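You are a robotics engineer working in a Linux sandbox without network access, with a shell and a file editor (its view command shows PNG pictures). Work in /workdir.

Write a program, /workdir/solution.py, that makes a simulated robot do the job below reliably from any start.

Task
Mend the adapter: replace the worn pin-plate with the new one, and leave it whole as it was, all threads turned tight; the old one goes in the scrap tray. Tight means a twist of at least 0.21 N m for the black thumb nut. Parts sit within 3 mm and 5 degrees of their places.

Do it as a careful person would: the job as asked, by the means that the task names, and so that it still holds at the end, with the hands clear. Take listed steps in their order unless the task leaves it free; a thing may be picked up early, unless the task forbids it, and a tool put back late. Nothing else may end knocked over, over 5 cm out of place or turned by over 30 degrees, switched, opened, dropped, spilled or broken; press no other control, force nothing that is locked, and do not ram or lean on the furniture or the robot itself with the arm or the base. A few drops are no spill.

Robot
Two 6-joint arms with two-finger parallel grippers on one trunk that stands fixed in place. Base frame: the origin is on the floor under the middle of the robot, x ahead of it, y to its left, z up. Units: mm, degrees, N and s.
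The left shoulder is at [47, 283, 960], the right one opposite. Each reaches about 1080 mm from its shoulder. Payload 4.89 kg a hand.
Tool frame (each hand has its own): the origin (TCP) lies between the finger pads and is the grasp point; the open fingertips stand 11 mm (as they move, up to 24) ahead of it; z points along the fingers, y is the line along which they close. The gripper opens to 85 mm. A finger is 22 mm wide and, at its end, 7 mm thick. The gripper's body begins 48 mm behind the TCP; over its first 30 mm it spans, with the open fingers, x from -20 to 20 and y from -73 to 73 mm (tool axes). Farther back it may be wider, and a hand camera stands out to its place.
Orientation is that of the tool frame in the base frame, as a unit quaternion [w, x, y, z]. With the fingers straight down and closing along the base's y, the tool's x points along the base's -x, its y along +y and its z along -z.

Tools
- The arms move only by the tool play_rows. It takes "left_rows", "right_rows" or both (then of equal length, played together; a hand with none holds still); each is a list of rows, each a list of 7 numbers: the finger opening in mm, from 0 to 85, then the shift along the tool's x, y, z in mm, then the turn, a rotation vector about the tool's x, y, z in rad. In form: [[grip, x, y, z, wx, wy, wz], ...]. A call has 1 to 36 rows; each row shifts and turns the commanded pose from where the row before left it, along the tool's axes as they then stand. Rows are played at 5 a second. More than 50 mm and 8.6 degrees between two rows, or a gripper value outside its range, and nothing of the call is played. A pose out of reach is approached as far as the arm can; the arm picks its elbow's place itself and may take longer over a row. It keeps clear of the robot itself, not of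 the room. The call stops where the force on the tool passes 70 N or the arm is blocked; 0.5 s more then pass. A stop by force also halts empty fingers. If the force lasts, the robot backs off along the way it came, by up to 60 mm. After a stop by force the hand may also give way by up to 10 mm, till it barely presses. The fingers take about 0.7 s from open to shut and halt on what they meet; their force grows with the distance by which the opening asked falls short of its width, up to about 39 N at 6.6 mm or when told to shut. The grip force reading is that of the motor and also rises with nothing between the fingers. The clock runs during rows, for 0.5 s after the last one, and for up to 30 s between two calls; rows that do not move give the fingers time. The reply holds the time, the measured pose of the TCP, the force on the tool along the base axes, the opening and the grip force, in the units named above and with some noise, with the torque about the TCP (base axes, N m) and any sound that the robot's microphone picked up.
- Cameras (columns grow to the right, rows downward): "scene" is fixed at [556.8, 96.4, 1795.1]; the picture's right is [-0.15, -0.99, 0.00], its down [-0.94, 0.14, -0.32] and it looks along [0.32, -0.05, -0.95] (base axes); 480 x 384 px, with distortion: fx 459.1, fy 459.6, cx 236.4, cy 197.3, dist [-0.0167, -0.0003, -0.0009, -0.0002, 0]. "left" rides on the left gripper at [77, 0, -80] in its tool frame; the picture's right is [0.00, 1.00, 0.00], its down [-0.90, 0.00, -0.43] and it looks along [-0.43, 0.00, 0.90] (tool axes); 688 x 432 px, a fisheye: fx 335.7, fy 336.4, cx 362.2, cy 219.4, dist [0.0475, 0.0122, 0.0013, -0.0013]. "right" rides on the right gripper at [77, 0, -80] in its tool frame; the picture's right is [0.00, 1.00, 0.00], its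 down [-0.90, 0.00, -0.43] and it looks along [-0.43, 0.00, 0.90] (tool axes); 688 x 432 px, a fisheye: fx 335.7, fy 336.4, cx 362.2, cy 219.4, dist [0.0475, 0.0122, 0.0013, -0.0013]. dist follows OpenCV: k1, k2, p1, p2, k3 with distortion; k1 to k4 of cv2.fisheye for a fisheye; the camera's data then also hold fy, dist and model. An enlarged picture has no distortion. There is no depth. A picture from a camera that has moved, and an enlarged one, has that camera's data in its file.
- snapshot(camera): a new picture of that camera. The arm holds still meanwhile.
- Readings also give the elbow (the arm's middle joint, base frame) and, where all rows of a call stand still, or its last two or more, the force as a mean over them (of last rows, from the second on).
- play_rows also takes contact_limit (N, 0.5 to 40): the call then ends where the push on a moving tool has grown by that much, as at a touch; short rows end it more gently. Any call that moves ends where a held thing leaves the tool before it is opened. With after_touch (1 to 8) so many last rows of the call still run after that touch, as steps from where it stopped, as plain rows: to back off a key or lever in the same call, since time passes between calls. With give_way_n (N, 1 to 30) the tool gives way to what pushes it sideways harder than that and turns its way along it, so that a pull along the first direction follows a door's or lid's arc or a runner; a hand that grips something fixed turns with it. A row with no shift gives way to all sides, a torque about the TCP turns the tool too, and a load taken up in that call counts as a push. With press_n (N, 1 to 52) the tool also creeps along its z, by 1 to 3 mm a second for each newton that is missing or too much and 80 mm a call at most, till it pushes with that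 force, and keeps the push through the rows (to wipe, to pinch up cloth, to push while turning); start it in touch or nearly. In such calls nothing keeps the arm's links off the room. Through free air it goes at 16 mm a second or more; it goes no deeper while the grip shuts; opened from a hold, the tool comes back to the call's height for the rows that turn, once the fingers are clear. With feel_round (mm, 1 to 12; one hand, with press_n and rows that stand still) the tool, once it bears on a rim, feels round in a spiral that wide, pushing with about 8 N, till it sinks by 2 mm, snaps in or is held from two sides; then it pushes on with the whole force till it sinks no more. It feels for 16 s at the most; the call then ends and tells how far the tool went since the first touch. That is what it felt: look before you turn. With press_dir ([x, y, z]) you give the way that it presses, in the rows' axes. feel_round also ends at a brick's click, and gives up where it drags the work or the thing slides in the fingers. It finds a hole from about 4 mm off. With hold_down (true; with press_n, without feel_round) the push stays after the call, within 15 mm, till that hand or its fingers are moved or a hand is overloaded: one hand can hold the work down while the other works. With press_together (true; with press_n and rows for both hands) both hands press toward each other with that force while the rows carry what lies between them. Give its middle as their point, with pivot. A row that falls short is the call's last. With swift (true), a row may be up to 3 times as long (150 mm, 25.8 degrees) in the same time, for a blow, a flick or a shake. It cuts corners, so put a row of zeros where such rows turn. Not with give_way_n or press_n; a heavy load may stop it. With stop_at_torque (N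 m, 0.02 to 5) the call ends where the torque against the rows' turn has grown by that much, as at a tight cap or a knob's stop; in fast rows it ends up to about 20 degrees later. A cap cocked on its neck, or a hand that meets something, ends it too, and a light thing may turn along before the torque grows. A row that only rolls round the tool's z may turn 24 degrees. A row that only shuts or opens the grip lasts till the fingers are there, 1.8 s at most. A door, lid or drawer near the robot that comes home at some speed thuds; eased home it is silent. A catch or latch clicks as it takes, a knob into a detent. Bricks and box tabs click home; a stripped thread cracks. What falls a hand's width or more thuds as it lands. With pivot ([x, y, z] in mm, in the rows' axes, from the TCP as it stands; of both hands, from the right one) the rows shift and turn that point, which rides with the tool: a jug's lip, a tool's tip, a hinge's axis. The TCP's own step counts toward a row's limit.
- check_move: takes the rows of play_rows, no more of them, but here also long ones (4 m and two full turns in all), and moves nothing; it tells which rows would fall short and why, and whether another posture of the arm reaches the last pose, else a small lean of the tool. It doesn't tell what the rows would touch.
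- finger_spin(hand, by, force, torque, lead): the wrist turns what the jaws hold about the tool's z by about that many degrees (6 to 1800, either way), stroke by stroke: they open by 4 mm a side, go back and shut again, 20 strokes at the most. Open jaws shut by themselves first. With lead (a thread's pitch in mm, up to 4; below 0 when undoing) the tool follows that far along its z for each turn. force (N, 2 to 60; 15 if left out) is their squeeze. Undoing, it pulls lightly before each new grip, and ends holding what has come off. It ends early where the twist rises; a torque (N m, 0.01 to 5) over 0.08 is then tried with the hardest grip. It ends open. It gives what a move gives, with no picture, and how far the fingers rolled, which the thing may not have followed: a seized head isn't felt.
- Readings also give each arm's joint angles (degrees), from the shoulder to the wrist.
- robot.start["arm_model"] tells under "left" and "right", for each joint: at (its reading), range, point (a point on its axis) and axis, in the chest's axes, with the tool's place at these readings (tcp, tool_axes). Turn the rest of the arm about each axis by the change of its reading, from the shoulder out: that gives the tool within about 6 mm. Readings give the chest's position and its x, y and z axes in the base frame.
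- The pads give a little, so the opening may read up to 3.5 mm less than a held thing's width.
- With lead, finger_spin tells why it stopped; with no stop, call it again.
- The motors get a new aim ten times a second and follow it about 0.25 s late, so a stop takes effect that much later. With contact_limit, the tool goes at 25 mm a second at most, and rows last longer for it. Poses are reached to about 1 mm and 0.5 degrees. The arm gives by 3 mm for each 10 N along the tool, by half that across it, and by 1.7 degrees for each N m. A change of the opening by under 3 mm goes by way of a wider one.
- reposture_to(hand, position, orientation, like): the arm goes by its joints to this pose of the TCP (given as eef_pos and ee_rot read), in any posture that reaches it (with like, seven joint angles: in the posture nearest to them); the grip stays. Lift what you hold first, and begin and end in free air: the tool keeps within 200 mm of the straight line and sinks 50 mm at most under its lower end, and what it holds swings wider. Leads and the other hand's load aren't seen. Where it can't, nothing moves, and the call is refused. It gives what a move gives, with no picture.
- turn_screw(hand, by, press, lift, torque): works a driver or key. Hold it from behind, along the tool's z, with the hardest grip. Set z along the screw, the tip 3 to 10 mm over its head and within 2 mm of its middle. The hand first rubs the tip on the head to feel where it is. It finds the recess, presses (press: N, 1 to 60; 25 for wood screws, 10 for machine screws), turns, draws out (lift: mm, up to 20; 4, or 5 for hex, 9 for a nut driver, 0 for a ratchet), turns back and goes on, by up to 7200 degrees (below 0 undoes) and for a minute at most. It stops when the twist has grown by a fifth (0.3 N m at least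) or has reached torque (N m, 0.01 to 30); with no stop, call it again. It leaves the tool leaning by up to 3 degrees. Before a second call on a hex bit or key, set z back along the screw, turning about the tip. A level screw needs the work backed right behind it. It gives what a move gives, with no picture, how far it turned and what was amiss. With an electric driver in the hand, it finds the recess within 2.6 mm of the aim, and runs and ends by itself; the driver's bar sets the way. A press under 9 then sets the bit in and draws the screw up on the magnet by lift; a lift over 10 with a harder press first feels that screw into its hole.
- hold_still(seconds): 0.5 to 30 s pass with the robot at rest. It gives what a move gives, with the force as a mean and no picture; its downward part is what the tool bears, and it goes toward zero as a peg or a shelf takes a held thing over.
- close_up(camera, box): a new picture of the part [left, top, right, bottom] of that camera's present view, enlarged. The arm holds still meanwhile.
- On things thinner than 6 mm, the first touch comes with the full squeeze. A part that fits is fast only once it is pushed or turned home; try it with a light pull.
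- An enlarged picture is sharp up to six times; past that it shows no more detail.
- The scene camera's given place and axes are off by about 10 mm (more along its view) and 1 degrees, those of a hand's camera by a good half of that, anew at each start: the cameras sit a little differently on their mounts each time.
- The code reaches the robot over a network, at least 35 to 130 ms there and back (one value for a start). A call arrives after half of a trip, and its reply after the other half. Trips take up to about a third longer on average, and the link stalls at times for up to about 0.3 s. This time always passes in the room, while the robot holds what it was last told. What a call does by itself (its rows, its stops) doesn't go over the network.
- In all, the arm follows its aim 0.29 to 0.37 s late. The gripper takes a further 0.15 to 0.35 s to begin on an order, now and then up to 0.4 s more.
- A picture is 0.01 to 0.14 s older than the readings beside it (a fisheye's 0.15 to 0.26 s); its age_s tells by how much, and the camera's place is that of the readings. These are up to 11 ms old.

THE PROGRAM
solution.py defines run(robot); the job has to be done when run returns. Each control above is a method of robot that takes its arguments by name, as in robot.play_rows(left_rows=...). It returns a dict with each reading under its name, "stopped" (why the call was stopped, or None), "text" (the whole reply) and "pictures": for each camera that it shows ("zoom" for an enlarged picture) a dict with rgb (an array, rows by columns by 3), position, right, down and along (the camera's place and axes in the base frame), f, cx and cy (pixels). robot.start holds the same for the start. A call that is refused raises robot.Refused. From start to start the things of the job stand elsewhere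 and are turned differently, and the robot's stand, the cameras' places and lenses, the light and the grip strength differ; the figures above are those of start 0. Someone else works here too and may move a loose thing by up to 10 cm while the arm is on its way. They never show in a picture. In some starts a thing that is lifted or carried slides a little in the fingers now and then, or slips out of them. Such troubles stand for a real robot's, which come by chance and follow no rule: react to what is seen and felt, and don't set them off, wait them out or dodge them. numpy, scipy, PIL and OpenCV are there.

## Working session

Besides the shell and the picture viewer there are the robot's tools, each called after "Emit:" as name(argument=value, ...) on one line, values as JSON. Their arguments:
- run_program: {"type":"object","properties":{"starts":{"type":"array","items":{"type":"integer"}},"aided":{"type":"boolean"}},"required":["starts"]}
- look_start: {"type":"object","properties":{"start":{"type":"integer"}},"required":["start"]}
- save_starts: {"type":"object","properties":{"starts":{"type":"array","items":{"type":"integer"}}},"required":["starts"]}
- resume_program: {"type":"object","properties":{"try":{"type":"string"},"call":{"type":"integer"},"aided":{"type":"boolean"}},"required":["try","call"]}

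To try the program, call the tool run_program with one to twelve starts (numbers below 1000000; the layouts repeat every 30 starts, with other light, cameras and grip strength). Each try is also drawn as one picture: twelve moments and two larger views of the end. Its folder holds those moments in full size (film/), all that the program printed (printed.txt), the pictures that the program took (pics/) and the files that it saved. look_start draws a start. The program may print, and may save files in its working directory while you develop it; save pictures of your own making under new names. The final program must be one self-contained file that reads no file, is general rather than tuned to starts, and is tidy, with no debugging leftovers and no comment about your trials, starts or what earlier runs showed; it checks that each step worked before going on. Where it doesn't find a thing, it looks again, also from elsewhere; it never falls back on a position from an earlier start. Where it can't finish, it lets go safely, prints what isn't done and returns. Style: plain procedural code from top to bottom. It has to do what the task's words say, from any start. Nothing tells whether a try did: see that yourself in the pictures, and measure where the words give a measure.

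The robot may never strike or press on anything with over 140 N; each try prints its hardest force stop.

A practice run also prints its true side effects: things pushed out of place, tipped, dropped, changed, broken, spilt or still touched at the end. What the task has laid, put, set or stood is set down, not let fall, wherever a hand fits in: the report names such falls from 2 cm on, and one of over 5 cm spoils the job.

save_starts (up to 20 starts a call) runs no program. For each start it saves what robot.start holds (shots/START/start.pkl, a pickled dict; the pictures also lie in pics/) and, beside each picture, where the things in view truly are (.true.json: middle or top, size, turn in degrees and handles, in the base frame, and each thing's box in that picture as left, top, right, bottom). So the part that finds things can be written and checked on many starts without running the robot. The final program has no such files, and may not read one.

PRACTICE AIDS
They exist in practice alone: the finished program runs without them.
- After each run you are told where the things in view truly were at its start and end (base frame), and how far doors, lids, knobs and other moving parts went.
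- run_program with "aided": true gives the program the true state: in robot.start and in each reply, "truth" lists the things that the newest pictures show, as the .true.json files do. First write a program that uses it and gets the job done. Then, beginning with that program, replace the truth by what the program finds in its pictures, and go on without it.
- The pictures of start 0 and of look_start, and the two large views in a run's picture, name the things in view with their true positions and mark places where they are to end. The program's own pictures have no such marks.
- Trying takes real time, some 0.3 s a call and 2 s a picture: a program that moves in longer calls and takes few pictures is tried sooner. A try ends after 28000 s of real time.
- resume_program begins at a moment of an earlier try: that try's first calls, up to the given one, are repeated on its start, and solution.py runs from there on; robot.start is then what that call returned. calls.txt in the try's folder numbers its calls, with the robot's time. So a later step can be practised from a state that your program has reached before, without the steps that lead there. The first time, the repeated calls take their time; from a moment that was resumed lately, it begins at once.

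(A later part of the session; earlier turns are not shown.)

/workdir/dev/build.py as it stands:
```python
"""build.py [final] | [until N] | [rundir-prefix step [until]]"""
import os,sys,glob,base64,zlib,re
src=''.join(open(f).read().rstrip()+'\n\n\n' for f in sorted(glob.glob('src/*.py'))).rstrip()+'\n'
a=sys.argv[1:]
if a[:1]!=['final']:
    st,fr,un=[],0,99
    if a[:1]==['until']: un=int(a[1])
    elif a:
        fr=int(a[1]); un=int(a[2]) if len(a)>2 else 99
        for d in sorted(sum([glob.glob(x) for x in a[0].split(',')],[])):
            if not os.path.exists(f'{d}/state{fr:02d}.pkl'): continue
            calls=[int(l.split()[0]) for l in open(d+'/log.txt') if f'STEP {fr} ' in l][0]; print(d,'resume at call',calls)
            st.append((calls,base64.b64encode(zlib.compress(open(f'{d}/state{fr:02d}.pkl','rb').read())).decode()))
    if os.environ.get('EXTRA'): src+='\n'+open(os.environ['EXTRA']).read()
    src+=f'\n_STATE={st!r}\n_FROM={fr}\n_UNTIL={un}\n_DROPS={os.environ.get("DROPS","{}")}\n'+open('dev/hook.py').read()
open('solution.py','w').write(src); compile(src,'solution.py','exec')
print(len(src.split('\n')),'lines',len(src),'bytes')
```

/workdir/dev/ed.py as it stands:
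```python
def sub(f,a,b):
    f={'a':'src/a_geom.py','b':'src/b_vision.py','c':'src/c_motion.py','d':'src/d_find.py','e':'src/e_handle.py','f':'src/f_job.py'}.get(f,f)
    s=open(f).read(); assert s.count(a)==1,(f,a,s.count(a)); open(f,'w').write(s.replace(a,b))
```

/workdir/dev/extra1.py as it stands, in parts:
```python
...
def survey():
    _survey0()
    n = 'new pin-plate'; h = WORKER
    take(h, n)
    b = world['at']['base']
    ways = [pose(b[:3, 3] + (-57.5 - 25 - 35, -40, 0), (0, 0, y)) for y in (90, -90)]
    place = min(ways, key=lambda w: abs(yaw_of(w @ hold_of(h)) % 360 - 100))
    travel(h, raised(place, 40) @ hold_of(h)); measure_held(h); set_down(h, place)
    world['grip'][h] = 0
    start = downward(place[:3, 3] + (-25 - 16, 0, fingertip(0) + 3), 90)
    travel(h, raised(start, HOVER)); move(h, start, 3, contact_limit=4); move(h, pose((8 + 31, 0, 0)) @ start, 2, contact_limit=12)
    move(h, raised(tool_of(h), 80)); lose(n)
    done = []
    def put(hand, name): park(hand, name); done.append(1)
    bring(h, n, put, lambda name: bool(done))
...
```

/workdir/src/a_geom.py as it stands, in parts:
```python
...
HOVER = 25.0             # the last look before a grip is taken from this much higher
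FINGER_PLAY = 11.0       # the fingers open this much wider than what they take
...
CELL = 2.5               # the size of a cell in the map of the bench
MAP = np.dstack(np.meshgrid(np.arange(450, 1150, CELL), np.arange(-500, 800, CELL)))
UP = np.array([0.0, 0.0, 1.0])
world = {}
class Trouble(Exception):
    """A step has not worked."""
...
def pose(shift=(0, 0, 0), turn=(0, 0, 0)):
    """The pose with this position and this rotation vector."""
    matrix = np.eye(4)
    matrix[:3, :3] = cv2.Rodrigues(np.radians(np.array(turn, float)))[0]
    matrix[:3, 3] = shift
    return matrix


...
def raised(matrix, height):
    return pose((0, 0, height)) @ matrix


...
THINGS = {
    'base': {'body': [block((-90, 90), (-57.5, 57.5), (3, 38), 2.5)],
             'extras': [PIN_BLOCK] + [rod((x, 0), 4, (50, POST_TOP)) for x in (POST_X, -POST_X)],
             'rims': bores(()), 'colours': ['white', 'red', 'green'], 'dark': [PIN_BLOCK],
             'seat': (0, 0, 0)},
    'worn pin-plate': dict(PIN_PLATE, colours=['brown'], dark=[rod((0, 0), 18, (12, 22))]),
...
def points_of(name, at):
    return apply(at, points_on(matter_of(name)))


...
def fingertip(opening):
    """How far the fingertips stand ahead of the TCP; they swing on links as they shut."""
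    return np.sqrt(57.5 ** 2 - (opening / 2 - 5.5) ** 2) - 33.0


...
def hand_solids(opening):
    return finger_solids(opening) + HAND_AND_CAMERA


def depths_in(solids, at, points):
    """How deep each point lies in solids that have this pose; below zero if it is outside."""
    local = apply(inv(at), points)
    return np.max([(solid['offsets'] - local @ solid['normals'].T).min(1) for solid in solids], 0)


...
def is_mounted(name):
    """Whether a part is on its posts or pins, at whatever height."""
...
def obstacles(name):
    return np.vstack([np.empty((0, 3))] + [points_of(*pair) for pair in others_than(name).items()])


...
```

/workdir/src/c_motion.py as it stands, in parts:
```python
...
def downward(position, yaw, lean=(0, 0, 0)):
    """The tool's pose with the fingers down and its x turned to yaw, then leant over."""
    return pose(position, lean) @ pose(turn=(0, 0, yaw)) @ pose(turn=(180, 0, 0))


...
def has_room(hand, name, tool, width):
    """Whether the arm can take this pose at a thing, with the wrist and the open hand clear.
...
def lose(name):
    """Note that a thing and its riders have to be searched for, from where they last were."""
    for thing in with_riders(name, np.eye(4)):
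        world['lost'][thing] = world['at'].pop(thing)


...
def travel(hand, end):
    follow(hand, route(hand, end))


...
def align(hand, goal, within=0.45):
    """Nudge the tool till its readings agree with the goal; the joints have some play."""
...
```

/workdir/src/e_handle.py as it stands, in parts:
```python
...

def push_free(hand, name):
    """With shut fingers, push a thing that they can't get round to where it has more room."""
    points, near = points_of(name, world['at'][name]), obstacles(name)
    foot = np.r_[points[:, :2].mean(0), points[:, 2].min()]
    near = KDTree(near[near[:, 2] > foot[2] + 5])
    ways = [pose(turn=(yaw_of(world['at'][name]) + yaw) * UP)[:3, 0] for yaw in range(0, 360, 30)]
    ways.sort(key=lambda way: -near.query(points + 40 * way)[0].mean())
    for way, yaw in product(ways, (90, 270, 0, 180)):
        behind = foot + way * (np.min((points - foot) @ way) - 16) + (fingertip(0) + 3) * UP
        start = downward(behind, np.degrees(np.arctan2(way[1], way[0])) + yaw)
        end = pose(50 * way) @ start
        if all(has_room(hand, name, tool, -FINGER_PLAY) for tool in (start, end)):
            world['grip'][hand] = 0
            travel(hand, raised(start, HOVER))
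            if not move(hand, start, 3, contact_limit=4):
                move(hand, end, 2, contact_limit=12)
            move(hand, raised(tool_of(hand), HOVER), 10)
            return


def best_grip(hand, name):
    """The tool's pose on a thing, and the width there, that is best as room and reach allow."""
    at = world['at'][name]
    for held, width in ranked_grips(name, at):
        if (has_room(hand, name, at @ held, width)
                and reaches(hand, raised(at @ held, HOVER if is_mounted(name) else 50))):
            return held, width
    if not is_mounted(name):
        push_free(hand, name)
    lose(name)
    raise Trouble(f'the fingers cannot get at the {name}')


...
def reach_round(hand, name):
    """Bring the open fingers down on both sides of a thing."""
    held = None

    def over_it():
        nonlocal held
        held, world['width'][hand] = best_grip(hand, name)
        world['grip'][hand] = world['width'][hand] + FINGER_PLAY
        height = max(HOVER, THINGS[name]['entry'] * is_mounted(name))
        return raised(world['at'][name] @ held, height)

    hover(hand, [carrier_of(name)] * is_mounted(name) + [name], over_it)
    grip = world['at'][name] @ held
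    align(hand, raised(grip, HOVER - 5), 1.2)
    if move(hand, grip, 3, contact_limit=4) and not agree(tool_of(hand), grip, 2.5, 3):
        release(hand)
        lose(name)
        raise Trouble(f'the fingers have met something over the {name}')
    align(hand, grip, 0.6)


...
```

Emit:
run_program(starts=[0,3,10], aided=true)

```text
start 0: the program ran to its end; ended at 92 s after 43 calls; force stops 0; side effects: none; picture: runs/023_start0/film.png
truly, at the start (base frame, mm): pin-plate middle [900.0, 374.0, 751.0], turned 75.0 degrees; white guide plate middle [885.0, 105.0, 811.0], turned -90.0 degrees; green reference board middle [885.0, 105.0, 819.0], turned -90.0 degrees; red hold-down bridge middle [885.0, 105.0, 828.0], turned -90.0 degrees; black thumb nut middle [885.0, 161.0, 852.0], turned -90.0 degrees; black thumb nut middle [885.0, 49.0, 852.0], turned -90.0 degrees; worn pin-plate middle [885.0, 105.0, 801.0], turned -90.0 degrees; scrap tray top [895.0, -205.0, 744.0], turned -90.0 degrees
truly, at the end (base frame, mm): pin-plate middle [869.0, 237.0, 751.0], turned -9.0 degrees; white guide plate middle [885.0, 105.0, 811.0], turned -90.0 degrees; green reference board middle [885.0, 105.0, 819.0], turned -90.0 degrees; red hold-down bridge middle [885.0, 105.0, 828.0], turned -90.0 degrees; black thumb nut middle [885.0, 161.0, 852.0], turned -90.0 degrees; black thumb nut middle [885.0, 49.0, 852.0], turned -90.0 degrees; worn pin-plate middle [885.0, 105.0, 801.0], turned -90.0 degrees; scrap tray top [895.0, -205.0, 744.0], turned -90.0 degrees
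Stopped: the new pin-plate has slipped out of the fingers. Not done: find the adapter and the new pin-plate; take off the first nut; take off the second nut; take off the bridge; take off the guide plate; take off the worn pin-plate; fit the new pin-plate; fit the guide plate; fit the board; fit the bridge; fit the second nut; fit the first nut; pass the worn pin-plate to the other hand; check the adapter; put the worn pin-plate in the scrap tray

start 3: the program ran to its end; ended at 154 s after 68 calls; force stops 0; side effects: none; picture: runs/023_start3/film.png
truly, at the start (base frame, mm): pin-plate middle [805.0, 507.0, 751.0], turned -65.0 degrees; white guide plate middle [835.0, 155.0, 811.0], turned -90.0 degrees; green reference board middle [835.0, 155.0, 819.0], turned -90.0 degrees; red hold-down bridge middle [835.0, 155.0, 828.0], turned -90.0 degrees; black thumb nut middle [835.0, 211.0, 852.0], turned -90.0 degrees; black thumb nut middle [835.0, 99.0, 852.0], turned -90.0 degrees; worn pin-plate middle [835.0, 155.0, 801.0], turned -90.0 degrees; scrap tray top [845.0, -155.0, 744.0], turned -90.0 degrees
truly, at the end (base frame, mm): pin-plate middle [807.0, 364.0, 751.0], turned -90.0 degrees; white guide plate middle [835.0, 155.0, 811.0], turned -90.0 degrees; green reference board middle [835.0, 155.0, 819.0], turned -90.0 degrees; red hold-down bridge middle [835.0, 155.0, 828.0], turned -90.0 degrees; black thumb nut middle [835.0, 211.0, 852.0], turned -90.0 degrees; black thumb nut middle [835.0, 99.0, 852.0], turned -90.0 degrees; worn pin-plate middle [835.0, 155.0, 801.0], turned -90.0 degrees; scrap tray top [845.0, -155.0, 744.0], turned -90.0 degrees; adapter base middle [833.0, 155.0, 798.0], turned -90.0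 degrees; carton of heat sleeves middle [1125.0, 475.0, 762.0], turned -88.0 degrees; adapter leaflet middle [1038.0, 88.0, 873.0], turned -88.0 degrees; carton of cable ties middle [1115.0, 635.0, 765.0], turned -87.0 degrees; carton of report cards middle [1225.0, 525.0, 770.0], turned -90.0 degrees

start 10: the program ran to its end; ended at 177 s after 86 calls; force stops 0; side effects: none; picture: runs/023_start10/film.png
truly, at the start (base frame, mm): pin-plate middle [733.0, 504.0, 751.0], turned 99.0 degrees; white guide plate middle [835.0, 205.0, 811.0], turned -90.0 degrees; green reference board middle [835.0, 205.0, 819.0], turned -90.0 degrees; red hold-down bridge middle [835.0, 205.0, 828.0], turned -90.0 degrees; black thumb nut middle [835.0, 261.0, 852.0], turned -90.0 degrees; black thumb nut middle [835.0, 149.0, 852.0], turned -90.0 degrees; worn pin-plate middle [835.0, 205.0, 801.0], turned -90.0 degrees; scrap tray top [845.0, -105.0, 744.0], turned -90.0 degrees; scrap tray middle [845.0, -105.0, 757.0], turned -90.0 degrees
truly, at the end (base frame, mm): pin-plate middle [805.0, 414.0, 751.0], turned 90.0 degrees; white guide plate middle [835.0, 205.0, 811.0], turned -90.0 degrees; green reference board middle [835.0, 205.0, 819.0], turned -90.0 degrees; red hold-down bridge middle [835.0, 205.0, 828.0], turned -90.0 degrees; black thumb nut middle [835.0, 261.0, 852.0], turned -90.0 degrees; black thumb nut middle [835.0, 149.0, 852.0], turned -90.0 degrees; worn pin-plate middle [835.0, 205.0, 801.0], turned -90.0 degrees; scrap tray top [845.0, -105.0, 744.0], turned -90.0 degrees; adapter base middle [833.0, 205.0, 798.0], turned -90.0 degrees; carton of heat sleeves middle [1125.0, 525.0, 762.0], turned -88.0 degrees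; adapter leaflet middle [1132.0, 158.0, 873.0], turned -86.0 degrees; carton of cable ties middle [1115.0, 685.0, 765.0], turned -87.0 degrees
```

```bash
cd /workdir; for s in 3 10; do echo == $s; sed -n '28,70p' runs/023_start$s/log.txt | cut -c1-210; done; tail -22 runs/023_start0/log.txt | cut -c1-210
```

```text
== 3
  36   81.2    move survey l 10 [676.2, 117.6, 768.5] [90.1  0.2  0.3] q -75.0 F [-0.7, 0.8, -0.2] Mz -0.02 w 0.0
  37   83.8    move survey l 22 [692.5, 117.1, 770.2] [90.1  0.1  0.2] q -75.3 F [1.5, -1.3, 3.1] Mz -0.01 w 0.0 stopped in row 10 (left hand): the force on the tool changed by as much as was asked; the command
  38   85.6    move survey l 5 [691.5, 117.7, 847.2] [90.1  0.1  0.1] q -75.3 F [0.1, 0.8, 0.1] Mz -0.02 w 0.0
  40   91.3    travel views_round l 18 [686.4, 115.0, 910.2] [179.8  -0.   -0.1] q 14.6 F [0.2, -0.4, 1.3] Mz 0.0 w 85.1
  43   95.0    travel views_round l 11 [678.5, 233.2, 909.4] [180.2  -0.2  -0.1] q 4.9 F [0.7, 0.4, -0.6] Mz -0.07 w 85.1
  46   99.0    travel views_round l 12 [578.1, 116.0, 908.9] [179.8   0.1   0.3] q 17.4 F [-0.1, -0.3, -0.1] Mz 0.01 w 85.1
  49  102.9    travel views_round l 12 [674.5, -5.1, 910.9] [179.9   0.1  -0.2] q 24.3 F [-0.8, -0.8, -0.2] Mz -0.04 w 85.1
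  50  102.9 EXAMINE 006 new pin-plate [717.54 114.98] True [722.99 114.25 746.15] yaw 90 tilt 0 e 0.73 ([724.0, 115.0, 751.0], -90.0, 0) 14s
  52  122.8    travel hover l 22 [723.1, 114.9, 790.0] [90.1 -0.3  0.2] q -75.9 F [0.4, -0.3, -0.2] Mz -0.02 w 61.1
  53  122.8 FIT 007 adopt new pin-plate 0.97 2 [723.73 114.6  740.15   0.    -0.    90.08] d [ 0.35 -0.74  0.    0.   -0.    0.05] ([724.0, 115.0, 751.0], -90.0, 0)
  54  124.5    move align l 3 [724.5, 114.6, 784.8] [90.1  0.3  0. ] q -75.6 F [0.1, -0.6, -0.6] Mz -0.01 w 61.1
  55  127.0    move reach_round l 9 [725.2, 113.9, 765.7] [90.2  0.  -0.2] q -75.7 F [0.5, -0.4, -0.2] Mz 0.03 w 61.1
  56  128.4    move align l 3 [722.6, 113.8, 765.9] [90.2  0.  -0.3] q -75.6 F [-0.4, -0.5, 0.1] Mz 0.02 w 61.1
  57  129.7    move align l 3 [723.8, 114.4, 764.6] [90.2 -0.3  0.2] q -75.8 F [-0.2, -0.2, 0.1] Mz -0.01 w 61.1
  58  132.3    set_grip close_on l 3 [723.8, 114.6, 764.6] [90.1 -0.1  0.2] q -75.8 F [-0.4, 0.6, 2.8] Mz 0.06 w 49.9
  59  134.1    move lower l 5 [725.3, 115.6, 772.5] [90.1 -0.1  0.2] q -75.9 F [-0.5, -0.3, -1.0] Mz 0.0 w 49.9
  60  142.2    travel park l 36 [801.7, 365.4, 803.6] [90.1 -0.1  0.2] q -96.1 F [0.3, -1.1, -1.7] Mz -0.01 w 49.9
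  61  143.2    travel park l 1 [801.7, 365.4, 803.6] [90.1 -0.1  0.2] q -96.1 F [-0.4, -0.9, -1.8] Mz -0.03 w 49.9
  62  143.2 FIT 008 measure_held new pin-plate 0.97 1 [801.58 365.61 778.85  -0.05   0.    90.09] d [ 0.21  0.05 -0.3   0.    0.05  0.  ] ([802.0, 366.0, 790.0], -90.0, 0)
  64  145.2    move set_down l 3 [805.8, 365.3, 804.0] [90.1 -0.1  0.2] q -96.1 F [0.2, 1.0, -0.7] Mz -0.01 w 49.9
  65  148.0    move lower l 10 [806.2, 364.4, 773.3] [90.1 -0.1  0.2] q -96.0 F [0.0, -0.2, -1.8] Mz 0.02 w 49.9
  66  150.7    move lower l 23 [806.8, 363.8, 764.8] [90.1 -0.1  0.2] q -95.9 F [0.0, 1.1, -1.0] Mz -0.01 w 49.9 stopped in row 10 (left hand): the force on the tool changed by as much as was asked; the command
  67  152.4    set_grip release l 3 [806.1, 364.5, 764.8] [90.1 -0.1  0.2] q -96.0 F [0.9, 0.2, -0.4] Mz 0.03 w 61.4
  68  154.2    move release l 5 [807.5, 365.1, 790.2] [90.1 -0.1  0.2] q -96.0 F [-1.0, 0.3, -0.6] Mz 0.05 w 61.4
  68  154.2 END wall 165
== 10
  38   70.7    set_grip close_on l 3 [813.5, 536.6, 763.7] [94.6 -0.2  0.1] q -104.4 F [0.1, -0.2, 2.7] Mz 0.02 w 50.2
  39   72.3    move lower l 5 [813.3, 536.7, 770.6] [94.6 -0.2  0.1] q -104.4 F [0.6, -0.7, -2.4] Mz -0.02 w 50.2
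  40   80.3    travel survey l 36 [717.6, 164.4, 892.3] [90.3 -0.2  0.2] q -79.5 F [-0.6, 0.8, -2.7] Mz 0.01 w 50.2
  41   82.8    travel survey l 9 [716.8, 164.5, 801.1] [90.3 -0.2  0.2] q -79.5 F [0.0, -0.6, -1.4] Mz -0.01 w 50.2
  42   82.8 FIT 009 measure_held new pin-plate 0.97 1 [716.68 166.04 778.25  -0.03   0.07 -89.76] d [-0.66  0.35  0.44  0.   -0.11  0.04] ([717.0, 166.0, 788.0], 90.0, 0)
  43   84.2    move set_down l 3 [717.0, 163.3, 801.1] [89.8 -0.2  0.2] q -79.9 F [0.2, -0.5, -0.9] Mz -0.01 w 50.2
  44   86.9    move lower l 10 [717.5, 162.9, 773.4] [89.8 -0.2  0.2] q -79.8 F [-0.6, -1.2, -1.5] Mz -0.01 w 50.2
  45   90.0    move lower l 23 [718.8, 163.0, 763.8] [89.8 -0.2  0.1] q -79.9 F [-0.8, 1.5, 2.4] Mz 0.13 w 50.2 stopped in row 13 (left hand): the force on the tool changed by as much as was asked; the commande
  46   91.7    set_grip release l 3 [718.2, 163.1, 763.7] [89.8 -0.2  0.1] q -79.9 F [-1.2, -0.4, -0.5] Mz -0.03 w 61.3
  47   93.4    move release l 5 [718.0, 163.3, 788.1] [89.8 -0.2  0.1] q -79.9 F [0.1, 1.0, 1.0] Mz -0.05 w 61.3
  48   96.7    travel survey l 13 [677.8, 165.9, 793.5] [89.8  0.   0.2] q -79.4 F [0.3, 0.0, 0.0] Mz 0.0 w 0.2
  49   99.6    move survey l 11 [675.6, 163.5, 766.0] [90.3  0.3  0. ] q -78.5 F [-1.1, 0.0, -0.4] Mz 0.01 w 0.2
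  50  102.3    move survey l 22 [692.5, 165.7, 770.0] [89.8 -0.  -0.3] q -79.5 F [1.1, 0.0, 3.6] Mz -0.02 w 0.2 stopped in row 11 (left hand): the force on the tool changed by as much as was asked; the commande
  51  104.0    move survey l 5 [691.1, 164.2, 848.3] [89.9 -0.  -0.3] q -79.4 F [-0.2, 0.8, -0.3] Mz 0.01 w 0.2
  53  109.3    travel views_round l 18 [689.4, 165.9, 911.5] [180.    0.1   0.2] q 10.7 F [-0.6, -1.0, 0.4] Mz -0.02 w 85.2
  56  112.7    travel views_round l 10 [680.5, 283.5, 911.5] [180.   -0.1   0.1] q 0.2 F [-0.1, 0.2, 0.4] Mz 0.01 w 85.2
  59  116.5    travel views_round l 12 [575.6, 165.3, 907.6] [180.   -0.1   0.1] q 12.8 F [-0.1, 0.0, -0.4] Mz -0.02 w 85.2
  62  120.2    travel views_round l 12 [677.1, 47.3, 912.6] [180.   -0.2  -0.2] q 20.4 F [-0.4, 0.1, 0.2] Mz 0.01 w 85.2
  63  120.2 EXAMINE 010 new pin-plate [717.44 165.02] True [723.08 164.03 746.98] yaw -90 tilt 0 e 0.76 ([724.0, 164.0, 751.0], 90.0, 0) 13s
  65  139.8    travel hover l 22 [722.0, 163.6, 790.0] [90.6  0.2  0. ] q -79.1 F [0.6, 1.7, -1.4] Mz -0.01 w 61.3
  66  139.8 FIT 011 adopt new pin-plate 0.97 2 [723.62 164.03 740.98   0.    -0.   -89.71] d [ 0.    0.54  0.   -0.    0.    0.04] ([724.0, 164.0, 751.0], 90.0, 0)
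  67  141.3    move align l 3 [724.3, 164.2, 785.7] [90.   0.2  0. ] q -79.7 F [0.7, -1.2, 0.1] Mz -0.02 w 61.3
  68  143.8    move reach_round l 9 [723.4, 164.7, 766.9] [90.   0.2  0. ] q -79.7 F [-0.8, -0.2, -0.4] Mz -0.01 w 61.3
  69  145.1    move align l 3 [723.0, 163.9, 766.9] [90.5  0.2  0. ] q -79.1 F [0.3, -0.3, -0.5] Mz -0.02 w 61.3
  70  146.4    move align l 3 [723.4, 164.9, 765.9] [90.5 -0.6 -0.1] q -79.5 F [-0.2, -0.6, -0.2] Mz 0.04 w 61.3
  71  147.7    move align l 3 [723.5, 164.7, 765.9] [90.   0.2  0. ] q -79.7 F [0.5, 0.5, 0.1] Mz 0.01 w 61.3
  72  149.0    move align l 3 [723.8, 163.3, 765.9] [90.5  0.2  0. ] q -79.1 F [-0.2, 0.5, 0.0] Mz -0.01 w 61.3
  73  150.4    move align l 3 [724.2, 164.5, 765.8] [90.5  0.2  0. ] q -79.2 F [-0.2, -0.2, -0.2] Mz 0.03 w 61.3
  74  151.7    move align l 3 [723.5, 164.9, 765.8] [90.  -0.2  0.3] q -79.9 F [0.0, 0.3, -0.1] Mz -0.03 w 61.3
  75  153.0    move align l 3 [723.6, 163.4, 766.9] [90.  -0.1 -0.4] q -79.7 F [-0.4, -0.6, 0.4] Mz -0.03 w 61.3
  76  155.1    set_grip close_on l 3 [723.4, 163.5, 767.0] [90.2 -0.1 -0.4] q -79.7 F [0.5, 0.2, -0.8] Mz -0.01 w 50.0
  77  156.8    move lower l 5 [724.5, 161.8, 774.9] [90.2 -0.1 -0.2] q -79.5 F [0.1, 0.1, -1.7] Mz -0.01 w 50.0
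  78  164.9    travel park l 36 [803.8, 416.0, 806.3] [90.2 -0.1 -0.4] q -100.0 F [-0.2, 0.4, -1.4] Mz -0.01 w 50.0
  79  165.8    travel park l 1 [803.8, 416.0, 806.3] [90.2 -0.1 -0.4] q -100.0 F [-0.1, 0.3, -1.2] Mz -0.03 w 50.0
  80  165.8 FIT 012 measure_held new pin-plate 0.97 1 [803.85 416.56 780.16  -0.12  -0.01 -89.75] d [-0.03 -0.18 -0.12  0.01 -0.12 -0.04] ([804.0, 417.0, 790.0], 90.0, 0)
  82  167.5    move set_down l 3 [804.8, 414.4, 806.5] [90.1 -0.1 -0.2] q -99.9 F [-0.3, 0.5, -1.1] Mz -0.03 w 50.0
  83  170.2    move lower l 10 [805.2, 413.1, 774.9] [90.1 -0.1 -0.2] q -99.8 F [-0.4, 0.0, -1.6] Mz 0.0 w 50.0
  84  173.2    move lower l 23 [805.1, 412.9, 766.8] [90.1 -0.1 -0.2] q -99.8 F [0.4, 0.1, -0.8] Mz 0.03 w 50.0 stopped in row 12 (left hand): the force on the tool changed by as much as was asked; the commande
  85  174.9    set_grip release l 3 [804.5, 413.7, 767.1] [90.2 -0.1 -0.4] q -99.8 F [1.3, -0.1, -0.6] Mz -0.01 w 61.5
  86  176.6    move release l 5 [804.2, 413.6, 790.8] [90.2 -0.1 -0.4] q -99.8 F [-0.2, 0.4, 0.3] Mz 0.02 w 61.5
  86  176.6 END wall 197
  22   43.9 FIT 004 adopt new pin-plate 0.00 2 [ 910.31  370.77  740.4     0.      0.   -106.21] d [ -0.34 -12.1    0.     0.     0.   178.39] ([973.0, 408.0, 751.0], 74.0, 0)
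  23   46.2    travel find l 7 [899.0, 373.5, 790.7] [255.2  -0.   -0.2] q 69.2 F [-0.1, -0.9, 0.7] Mz 0.0 w 61.1
  24   46.2 FIT 005 adopt new pin-plate 0.68 1 [979.19 413.49 740.4    0.     0.    73.76] d [ 2.04 -3.79  0.    0.    0.   -1.24] ([973.0, 408.0, 751.0], 74.0, 0)
  25   51.0    travel find l 16 [751.5, 281.6, 1029.3] [180.3   0.1   0.1] q 0.6 F [0.2, 1.1, 0.6] Mz -0.04 w 61.1
  26   51.0 FIT 006 adopt - 0.00 0  d 
  27   56.6    travel find l 14 [747.4, 48.4, 1032.2] [179.9  -0.   -0.2] q 18.5 F [0.6, -0.1, 0.5] Mz 0.02 w 61.1
  28   56.6 FIT 007 adopt new pin-plate 0.84 4 [972.95 409.18 740.4    0.     0.    73.63] d [-3.73  1.12  0.    0.    0.   -1.37] ([973.0, 408.0, 751.0], 74.0, 0)
  30   64.7    travel hover l 24 [973.3, 409.5, 786.2] [253.7  -0.1   0.2] q 66.0 F [0.6, -0.1, -0.1] Mz -0.01 w 61.1
  31   64.7 FIT 008 adopt new pin-plate 0.88 2 [ 973.62  409.47  740.4     0.      0.   -106.35] d [   0.47   -0.56    0.      0.      0.   -179.98] ([973.0, 408.0, 751.0], 74.0, 0)
  33   67.2    travel hover l 7 [973.4, 410.3, 789.3] [253.7  -0.1   0.2] q 66.0 F [0.4, 0.4, -0.6] Mz 0.0 w 61.1
  34   67.2 FIT 009 adopt new pin-plate 0.90 2 [ 973.47  409.19  740.4     0.      0.   -106.36] d [ 0.32 -0.06  0.    0.    0.   -0.01] ([973.0, 408.0, 751.0], 74.0, 0)
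  35   68.7    move align l 3 [974.2, 408.6, 783.4] [253.5   0.4  -0.1] q 65.9 F [0.6, -0.1, 0.2] Mz 0.04 w 61.1
  36   71.2    move reach_round l 9 [973.2, 408.3, 763.7] [253.5  -0.1  -0.1] q 65.7 F [1.0, -0.4, -0.4] Mz -0.02 w 61.1
  37   72.5    move align l 3 [973.5, 409.3, 763.7] [253.5  -0.1  -0.1] q 65.7 F [0.4, 0.8, -0.1] Mz -0.02 w 61.1
  38   74.2    set_grip close_on l 3 [973.4, 409.1, 763.9] [253.7  -0.1  -0.1] q 66.0 F [0.7, -1.0, 0.3] Mz 0.02 w 49.8
  39   76.0    move lower l 5 [973.4, 409.5, 771.1] [253.7  -0.2  -0.1] q 66.0 F [0.4, 0.9, -1.8] Mz 0.0 w 49.8
  40   83.6    travel survey l 36 [849.0, 201.9, 893.5] [154.6   0.1   0.1] q -19.3 F [-0.3, 0.0, 0.0] Mz 0.0 w 0.0 heard: thud stopped in row 36 (left hand): the held thing left the tool; the commanded pose is
  41   85.7    set_grip follow l 3 [848.6, 202.3, 894.3] [154.7   0.2   0.1] q -19.2 F [0.7, 0.7, 0.7] Mz 0.01 w 60.7
  42   90.0    travel rest l 18 [599.6, 379.6, 1078.7] [180.1   0.2  -0.1] q -9.9 F [0.5, -0.2, -0.3] Mz -0.02 w 60.7
  43   92.1    travel rest r 7 [550.2, -379.6, 1080.2] [180.    0.1  -0. ] q -11.1 F [1.1, 0.7, 0.6] Mz 0.01 w 85.3
  43   92.1 PRINT Stopped: the new pin-plate has slipped out of the fingers. Not done: find the adapter and the new pin-plate; take off the first nut; take off the second nut; take off the bridge; take off the 
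  43   92.1 END wall 110
```

```bash
cd /workdir && python - <<'E'
exec(open('dev/ed.py').read())
sub('e',"product(ways, (90, 270, 0, 180))","product(ways, (0, 180))")
sub('e','''    """With shut fingers, push a thing that they can't get round to where it has more room."""''','''    """With the sides of the shut fingers, push a thing to where they can get round it."""''')
s=open('dev/extra1.py').read().replace("fingertip(0) + 3), 90)","fingertip(0) + 3), 180)")
open('dev/extra1.py','w').write(s)
E
EXTRA=dev/extra1.py python dev/build.py until 1
```

```text
1662 lines 74657 bytes
```

Emit:
run_program(starts=[3,10,8], aided=true)

```text
start 3: the program ran to its end; ended at 795 s after 369 calls; force stops 0; side effects: none; picture: runs/024_start3/film.png
truly, at the start (base frame, mm): pin-plate middle [805.0, 507.0, 751.0], turned -65.0 degrees; white guide plate middle [835.0, 155.0, 811.0], turned -90.0 degrees; green reference board middle [835.0, 155.0, 819.0], turned -90.0 degrees; red hold-down bridge middle [835.0, 155.0, 828.0], turned -90.0 degrees; black thumb nut middle [835.0, 211.0, 852.0], turned -90.0 degrees; black thumb nut middle [835.0, 99.0, 852.0], turned -90.0 degrees; worn pin-plate middle [835.0, 155.0, 801.0], turned -90.0 degrees; scrap tray top [845.0, -155.0, 744.0], turned -90.0 degrees
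truly, at the end (base frame, mm): pin-plate middle [750.0, 114.0, 751.0], turned -90.0 degrees; white guide plate middle [834.0, 155.0, 811.0], turned -90.0 degrees; green reference board middle [834.0, 155.0, 819.0], turned -90.0 degrees; red hold-down bridge middle [834.0, 155.0, 828.0], turned -90.0 degrees; black thumb nut middle [835.0, 211.0, 852.0], turned -90.0 degrees; black thumb nut middle [834.0, 99.0, 852.0], turned -90.0 degrees; worn pin-plate middle [834.0, 155.0, 801.0], turned -90.0 degrees
Trying again: the new pin-plate has stuck.
Trying again: the new pin-plate has stuck.
Trying again: the fingers have met something over the new pin-plate.
Trying again: the new pin-plate has stuck.
Trying again: the new pin-plate has stuck.
Trying again: the new pin-plate has stuck.
Trying again: the new pin-plate has stuck.
Trying again: the new pin-plate has stuck.
Trying again: the fingers have met something over the new pin-plate.
Trying again: the new pin-plate has stuck.
Trying again: the new pin-plate has stuck.
Trying again: the new pin-plate has stuck.
Trying again: the new pin-plate has stuck.
Trying again: the new pin-plate has stuck.
Stopped: the new pin-plate could not be put in place. Not done: find the adapter and the new pin-plate; take off the first nut; take off the second nut; take off the bridge; take off the guide plate; take off the worn pin-plate; fit the new pin-plate; fit the guide plate; fit the board; fit the bridge; fit the second nut; fit the first nut; pass the worn pin-plate to the other hand; check the adapter; put the worn pin-plate in the scrap tray

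start 10: the program ran to its end; ended at 796 s after 385 calls; force stops 0; side effects: none; picture: runs/024_start10/film.png
truly, at the start (base frame, mm): pin-plate middle [733.0, 504.0, 751.0], turned 99.0 degrees; white guide plate middle [835.0, 205.0, 811.0], turned -90.0 degrees; green reference board middle [835.0, 205.0, 819.0], turned -90.0 degrees; red hold-down bridge middle [835.0, 205.0, 828.0], turned -90.0 degrees; black thumb nut middle [835.0, 261.0, 852.0], turned -90.0 degrees; black thumb nut middle [835.0, 149.0, 852.0], turned -90.0 degrees; worn pin-plate middle [835.0, 205.0, 801.0], turned -90.0 degrees; scrap tray top [845.0, -105.0, 744.0], turned -90.0 degrees; scrap tray middle [845.0, -105.0, 757.0], turned -90.0 degrees
truly, at the end (base frame, mm): pin-plate middle [749.0, 165.0, 751.0], turned 89.0 degrees; white guide plate middle [833.0, 206.0, 811.0], turned -91.0 degrees; green reference board middle [833.0, 207.0, 819.0], turned -91.0 degrees; red hold-down bridge middle [833.0, 206.0, 828.0], turned -91.0 degrees; black thumb nut middle [835.0, 262.0, 852.0], turned -91.0 degrees; black thumb nut middle [832.0, 150.0, 852.0], turned -91.0 degrees; worn pin-plate middle [833.0, 206.0, 801.0], turned -91.0 degrees; scrap tray top [845.0, -105.0, 744.0], turned -90.0 degrees; adapter base middle [831.0, 206.0, 798.0], turned -91.0 degrees
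Trying again: the new pin-plate has stuck.
Trying again: the new pin-plate has stuck.
Trying again: the new pin-plate has stuck.
Trying again: the new pin-plate has stuck.
Trying again: the fingers have met something over the new pin-plate.
Trying again: the new pin-plate has stuck.
Trying again: the new pin-plate has stuck.
Trying again: the new pin-plate has stuck.
Trying again: the new pin-plate has stuck.
Trying again: the new pin-plate has stuck.
Trying again: the new pin-plate has stuck.
Trying again: the new pin-plate has stuck.
Trying again: the new pin-plate has stuck.
Trying again: the new pin-plate has stuck.
Stopped: the new pin-plate could not be put in place. Not done: find the adapter and the new pin-plate; take off the first nut; take off the second nut; take off the bridge; take off the guide plate; take off the worn pin-plate; fit the new pin-plate; fit the guide plate; fit the board; fit the bridge; fit the second nut; fit the first nut; pass the worn pin-plate to the other hand; check the adapter; put the worn pin-plate in the scrap tray

start 8: the program ran to its end; ended at 798 s after 357 calls; force stops 0; side effects: none; picture: runs/024_start8/film.png
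truly, at the start (base frame, mm): pin-plate middle [795.0, 421.0, 751.0], turned 105.0 degrees; white guide plate middle [835.0, 105.0, 811.0], turned -90.0 degrees; green reference board middle [835.0, 105.0, 819.0], turned -90.0 degrees; red hold-down bridge middle [835.0, 105.0, 828.0], turned -90.0 degrees; black thumb nut middle [835.0, 161.0, 852.0], turned -90.0 degrees; black thumb nut middle [835.0, 49.0, 852.0], turned -90.0 degrees; worn pin-plate middle [835.0, 105.0, 801.0], turned -90.0 degrees; scrap tray top [845.0, -205.0, 744.0], turned -90.0 degrees; scrap tray middle [845.0, -205.0, 757.0], turned -90.0 degrees; adapter base middle [833.0, 105.0, 798.0], turned -90.0 degrees
truly, at the end (base frame, mm): pin-plate middle [751.0, 64.0, 751.0], turned 89.0 degrees; white guide plate middle [834.0, 106.0, 811.0], turned -91.0 degrees; green reference board middle [834.0, 106.0, 819.0], turned -91.0 degrees; red hold-down bridge middle [834.0, 106.0, 828.0], turned -91.0 degrees; black thumb nut middle [835.0, 162.0, 852.0], turned -91.0 degrees; black thumb nut middle [834.0, 50.0, 852.0], turned -91.0 degrees; worn pin-plate middle [834.0, 106.0, 801.0], turned -91.0 degrees; scrap tray top [845.0, -205.0, 744.0], turned -90.0 degrees
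Trying again: the new pin-plate has stuck.
Trying again: the new pin-plate has stuck.
Trying again: the new pin-plate has stuck.
Trying again: the new pin-plate has stuck.
Trying again: the new pin-plate has stuck.
Trying again: the new pin-plate has stuck.
Trying again: the new pin-plate has stuck.
Trying again: the new pin-plate has stuck.
Trying again: the new pin-plate has stuck.
Trying again: the new pin-plate has stuck.
Trying again: the new pin-plate has stuck.
Trying again: the new pin-plate has stuck.
Trying again: the new pin-plate has stuck.
Trying again: the new pin-plate has stuck.
Stopped: the new pin-plate could not be put in place. Not done: find the adapter and the new pin-plate; take off the first nut; take off the second nut; take off the bridge; take off the guide plate; take off the worn pin-plate; fit the new pin-plate; fit the guide plate; fit the board; fit the bridge; fit the second nut; fit the first nut; pass the worn pin-plate to the other hand; check the adapter; put the worn pin-plate in the scrap tray
```

```bash
cd /workdir; for s in 3; do echo == $s; sed -n '28,64p' runs/024_start$s/log.txt | cut -c1-210; done
```

```text
== 3
  36   77.2    move release l 5 [717.6, 113.3, 788.0] [89.8  0.3 -0. ] q -75.8 F [0.0, -0.5, 0.2] Mz -0.03 w 61.1
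  37   82.6    travel survey l 23 [676.4, 115.4, 792.4] [179.9  -0.1   0.1] q 14.9 F [1.2, -0.2, 0.9] Mz -0.04 w 0.0
  38   85.6    move survey l 11 [675.8, 114.5, 767.7] [179.9  -0.1   0.1] q 15.0 F [0.7, -0.5, -1.3] Mz 0.01 w 0.0
  39   90.7    move survey l 22 [716.4, 115.6, 767.8] [179.9  -0.1   0.1] q 14.0 F [0.3, -0.5, -0.8] Mz 0.05 w 0.0
  40   92.5    move survey l 5 [716.3, 113.6, 849.0] [179.9  -0.1   0.1] q 14.2 F [0.2, -0.8, -1.0] Mz 0.0 w 0.0
  42   95.4    travel views_round l 10 [686.8, 116.7, 908.3] [180.3   0.   -0.3] q 15.0 F [1.3, -0.2, -0.8] Mz -0.02 w 85.2
  45   99.0    travel views_round l 10 [676.3, 234.4, 909.1] [179.7   0.3  -0.2] q 4.6 F [0.6, 0.3, -0.5] Mz 0.02 w 85.2
  48  102.9    travel views_round l 12 [580.8, 114.8, 913.6] [180.3  -0.1   0.6] q 17.7 F [0.8, -0.3, 0.3] Mz 0.02 w 85.2
  51  106.7    travel views_round l 12 [677.0, -6.1, 910.1] [179.8  -0.2  -0.6] q 24.2 F [0.4, 0.5, 0.1] Mz -0.02 w 85.2
  52  106.7 EXAMINE 006 new pin-plate [717.43 115.03] True [751.68 113.87 745.74] yaw 90 tilt 0 e 0.73 ([752.0, 114.0, 751.0], -90.0, 0) 17s
  54  127.2    travel hover l 21 [751.5, 55.8, 795.6] [90.2  0.4 -0.6] q -71.7 F [1.5, 1.7, 8.9] Mz -0.02 w 61.6
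  55  127.2 FIT 007 adopt new pin-plate 0.90 2 [752.26 113.64 739.74   0.     0.    90.03] d [-0.23 -0.58  0.    0.    0.    0.09] ([752.0, 114.0, 751.0], -90.0, 0)
  56  128.8    move align l 3 [750.3, 50.1, 783.3] [89.8 -0.3  0.8] q -72.0 F [0.5, -0.1, 0.2] Mz 0.01 w 61.1
  57  130.1    move align l 3 [751.8, 51.0, 786.1] [89.8  0.2 -0.1] q -71.8 F [-0.7, 0.0, -0.2] Mz -0.01 w 61.1
  58  132.7    move reach_round l 9 [753.4, 51.8, 765.2] [90.2 -0.2  0.1] q -71.7 F [-0.3, -0.1, 0.2] Mz 0.01 w 61.1
  59  134.0    move align l 3 [752.7, 51.3, 767.1] [90.2 -0.2  0.1] q -71.6 F [0.1, -0.6, 0.2] Mz -0.01 w 61.1
  60  136.0    set_grip close_on l 3 [752.5, 51.3, 767.1] [90.2 -0.2  0.1] q -71.6 F [-0.9, -0.2, 1.1] Mz -0.03 w 50.0
  61  137.4    move lower l 32 [751.3, 50.9, 769.7] [90.2 -0.3  0.3] q -71.7 F [-1.1, -0.6, -2.0] Mz 0.05 w 50.0 stopped in row 4 (left hand): the force on the tool changed by as much as was asked; the commande
  62  138.9    move lower l 4 [751.9, 51.4, 768.1] [90.2  0.2 -0.1] q -71.6 F [0.0, -1.2, 1.2] Mz 0.0 w 50.0
  63  140.7    set_grip release l 3 [751.8, 51.4, 767.4] [90.2  0.2 -0.1] q -71.6 F [0.6, 0.2, -0.1] Mz 0.0 w 61.6
  64  142.4    move release l 5 [751.5, 50.6, 792.5] [90.2  0.3  0. ] q -71.6 F [0.2, -0.6, -0.3] Mz 0.03 w 61.6
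  64  142.4 PRINT Trying again: the new pin-plate has stuck.
  66  147.5    travel views_round l 21 [721.2, 114.2, 909.6] [179.9  -0.5  -0.2] q 14.0 F [-0.4, -0.6, 0.1] Mz 0.01 w 85.4
  69  151.3    travel views_round l 11 [711.7, 236.1, 908.7] [179.9   0.    0.1] q 4.2 F [0.8, 0.3, -0.3] Mz -0.03 w 85.4
  72  155.2    travel views_round l 12 [611.8, 109.3, 908.1] [179.9   0.    0.1] q 17.1 F [0.6, -0.2, 0.6] Mz 0.0 w 85.4
  75  159.2    travel views_round l 12 [712.7, -2.0, 910.9] [180.3  -0.    0.1] q 23.3 F [-0.7, -1.4, -0.2] Mz 0.01 w 85.4
  76  159.2 EXAMINE 008 new pin-plate [751.74 113.97] True [751.08 114.24 745.82] yaw 90 tilt 0 e 0.70 ([752.0, 114.0, 751.0], -90.0, 0) 19s
  78  180.8    travel hover l 20 [755.1, 52.1, 793.1] [90.1  0.2  0. ] q -71.8 F [-0.3, -0.5, 0.3] Mz -0.02 w 61.2
  79  180.8 FIT 009 adopt new pin-plate 0.87 2 [751.62 114.21 739.82   0.     0.    90.09] d [-0.02 -0.54  0.    0.    0.    0.06] ([752.0, 114.0, 751.0], -90.0, 0)
  80  182.3    move align l 3 [751.5, 52.3, 787.0] [90.1  0.2  0. ] q -71.7 F [0.4, -1.1, 0.3] Mz 0.02 w 61.2
  81  184.9    move reach_round l 9 [748.5, 52.4, 767.4] [90.1  0.2  0. ] q -71.7 F [0.0, -0.3, 0.6] Mz 0.0 w 61.2
  82  186.2    move align l 3 [752.3, 51.6, 766.5] [90.2 -0.3 -0.3] q -71.8 F [0.7, 0.9, -0.5] Mz -0.03 w 61.2
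  83  187.6    move align l 3 [752.0, 52.2, 766.7] [90.2  0.2  0. ] q -71.7 F [0.0, 0.2, 0.6] Mz 0.0 w 61.2
  84  189.3    set_grip close_on l 3 [751.5, 51.8, 766.8] [90.2  0.2  0. ] q -71.7 F [0.2, 0.3, 0.2] Mz 0.01 w 49.9
  85  190.6    move lower l 32 [752.1, 52.5, 768.9] [90.2 -0.2  0.1] q -71.8 F [-0.2, -0.6, -1.2] Mz 0.03 w 49.9 stopped in row 3 (left hand): the force on the tool changed by as much as was asked; the commande
  86  192.1    move lower l 4 [751.7, 52.1, 767.2] [90.2 -0.   0.2] q -71.7 F [0.4, -0.2, -0.8] Mz 0.01 w 49.9
  87  193.9    set_grip release l 3 [751.7, 52.1, 767.2] [89.7  0.   0.2] q -72.2 F [0.3, 0.3, 0.2] Mz -0.02 w 61.6
```

View /workdir/runs/024_start3/film.png

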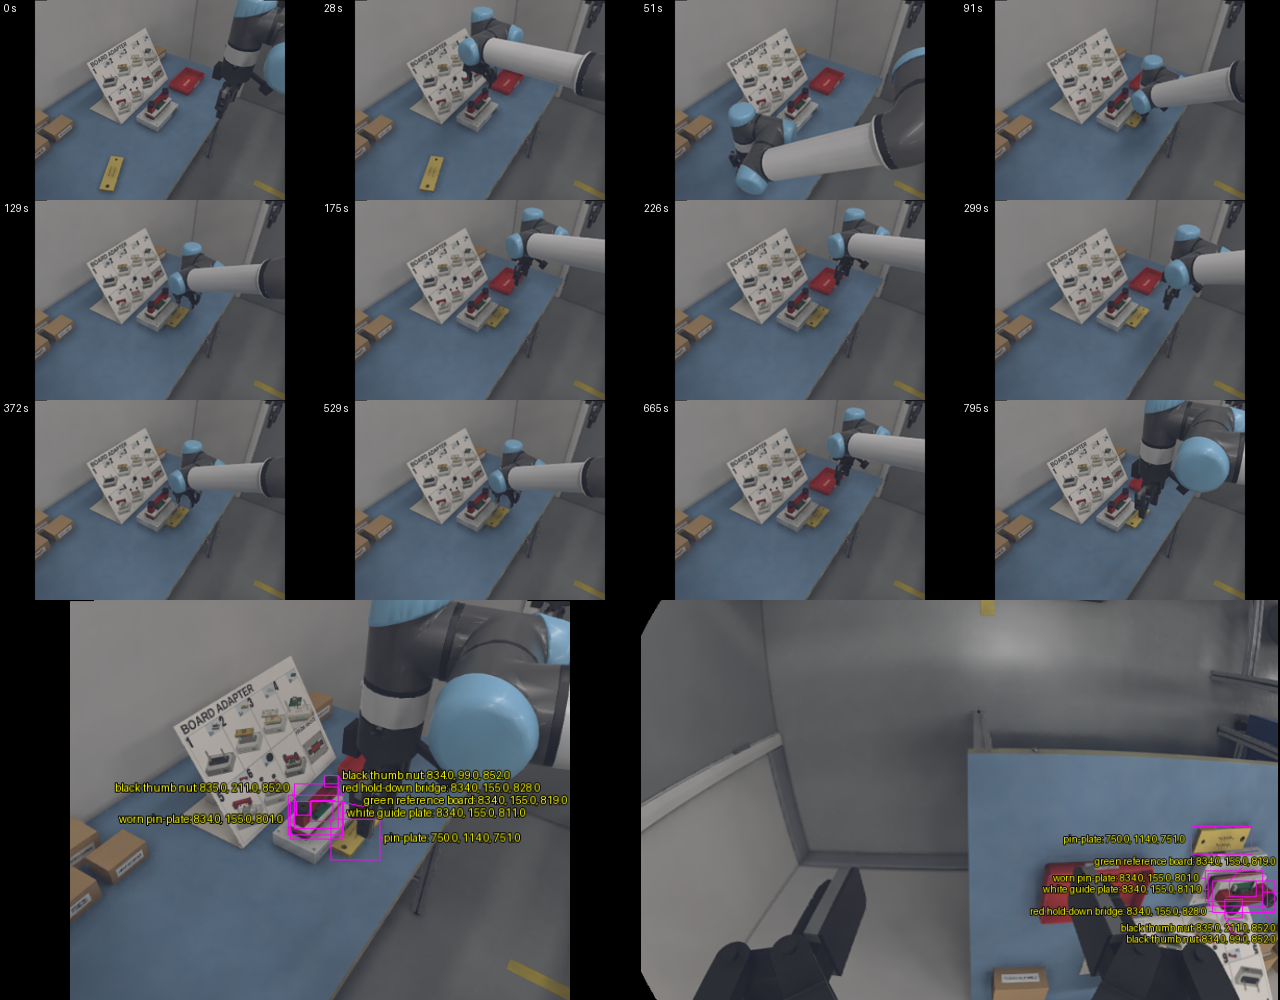

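```bash
cd /workdir && python - <<'E'
exec(open('dev/ed.py').read())
sub('e','''    """With the sides of the shut fingers, push a thing to where they can get round it."""
    points, near = points_of(name, world['at'][name]), obstacles(name)
    foot = np.r_[points[:, :2].mean(0), points[:, 2].min()]
    near = KDTree(near[near[:, 2] > foot[2] + 5])
''','''    """With the sides of the shut fingers, push a loose thing away from what hems it in."""
    points, near = points_of(name, world['at'][name]), obstacles(name)
    foot = np.r_[points[:, :2].mean(0), points[:, 2].min()]
    near = KDTree(near[near[:, 2] > foot[2] + 5])
    if is_mounted(name) or near.query(points)[0].min() > 60:
        return
''')
sub('e','''        behind = foot + way * (np.min((points - foot) @ way) - 16) + (fingertip(0) + 3) * UP
        start = downward(behind, np.degrees(np.arctan2(way[1], way[0])) + yaw)
        end = pose(50 * way) @ start
        if all(has_room(hand, name, tool, -FINGER_PLAY) for tool in (start, end)):
            world['grip'][hand] = 0
            travel(hand, raised(start, HOVER))
''','''        along = (points - foot) @ way
        column, row = (((foot + way * (along.max() + 60))[:2] - MAP[0, 0]) / CELL).astype(int)
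        start = downward(foot + way * (along.min() - 16) + (fingertip(0) + 3) * UP,
                         np.degrees(np.arctan2(way[1], way[0])) + yaw)
        end = pose(50 * way) @ start
        if world['bare'][row:row + 4, column:column + 4].any() and all(
                has_room(hand, name, tool, -FINGER_PLAY) for tool in (start, end)):
            world['grip'][hand] = 0
            travel(hand, raised(start, clear_height(hand, name, start)))
''')
sub('e','''def push_free(hand, name):''','''def clear_height(hand, name, tool):
    """How far over this pose at a thing the hand is well clear of all other things."""
    solids, near, height = hand_solids(world['grip'][hand]), obstacles(name), HOVER
    while depths_in(solids, raised(tool, height - 5), near).max() > -5:
        height += 10
    return height


def push_free(hand, name):''')
sub('e','''            return


def best_grip''','''            return


def start_over(hand, name, why):
    """Give up this attempt at a thing: make room round it, and have it searched for anew."""
    push_free(hand, name)
    lose(name)
    return Trouble(why)


def best_grip''')
sub('e','''    if not is_mounted(name):
        push_free(hand, name)
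    lose(name)
    raise Trouble(f'the fingers cannot get at the {name}')''','''    raise start_over(hand, name, f'the fingers cannot get at the {name}')''')
sub('e','''        height = max(HOVER, THINGS[name]['entry'] * is_mounted(name))
        return raised(world['at'][name] @ held, height)
''','''        tool, entry = world['at'][name] @ held, THINGS[name]['entry'] * is_mounted(name)
        return raised(tool, max(entry, clear_height(hand, name, tool)))
''')
sub('e','''    align(hand, raised(grip, HOVER - 5), 1.2)''','''    align(hand, raised(grip, clear_height(hand, name, grip) - 5), 1.2)''')
sub('e','''        lose(name)
        raise Trouble(f'the fingers have met something over the {name}')''','''        raise start_over(hand, name, f'the fingers have met something over the {name}')''')
sub('e','''        lose(name)
        raise Trouble(f'the {name} has stuck')''','''        raise start_over(hand, name, f'the {name} has stuck')''')
s=open('dev/extra1.py').read().replace("(-57.5 - 25 - 35, -40, 0)","(-57.5 - 25 - 35, -40 * (b[1, 3] < 180), 0)")
s+='''
_bring0 = bring
def bring(*a):
    global range
    import builtins
    range = lambda *x: builtins.range(5) if x == (14,) else builtins.range(*x)
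    _bring0(*a)
'''
open('dev/extra2.py','w').write(s)
E
EXTRA=dev/extra2.py python dev/build.py until 1
```

```text
1684 lines 75639 bytes
```

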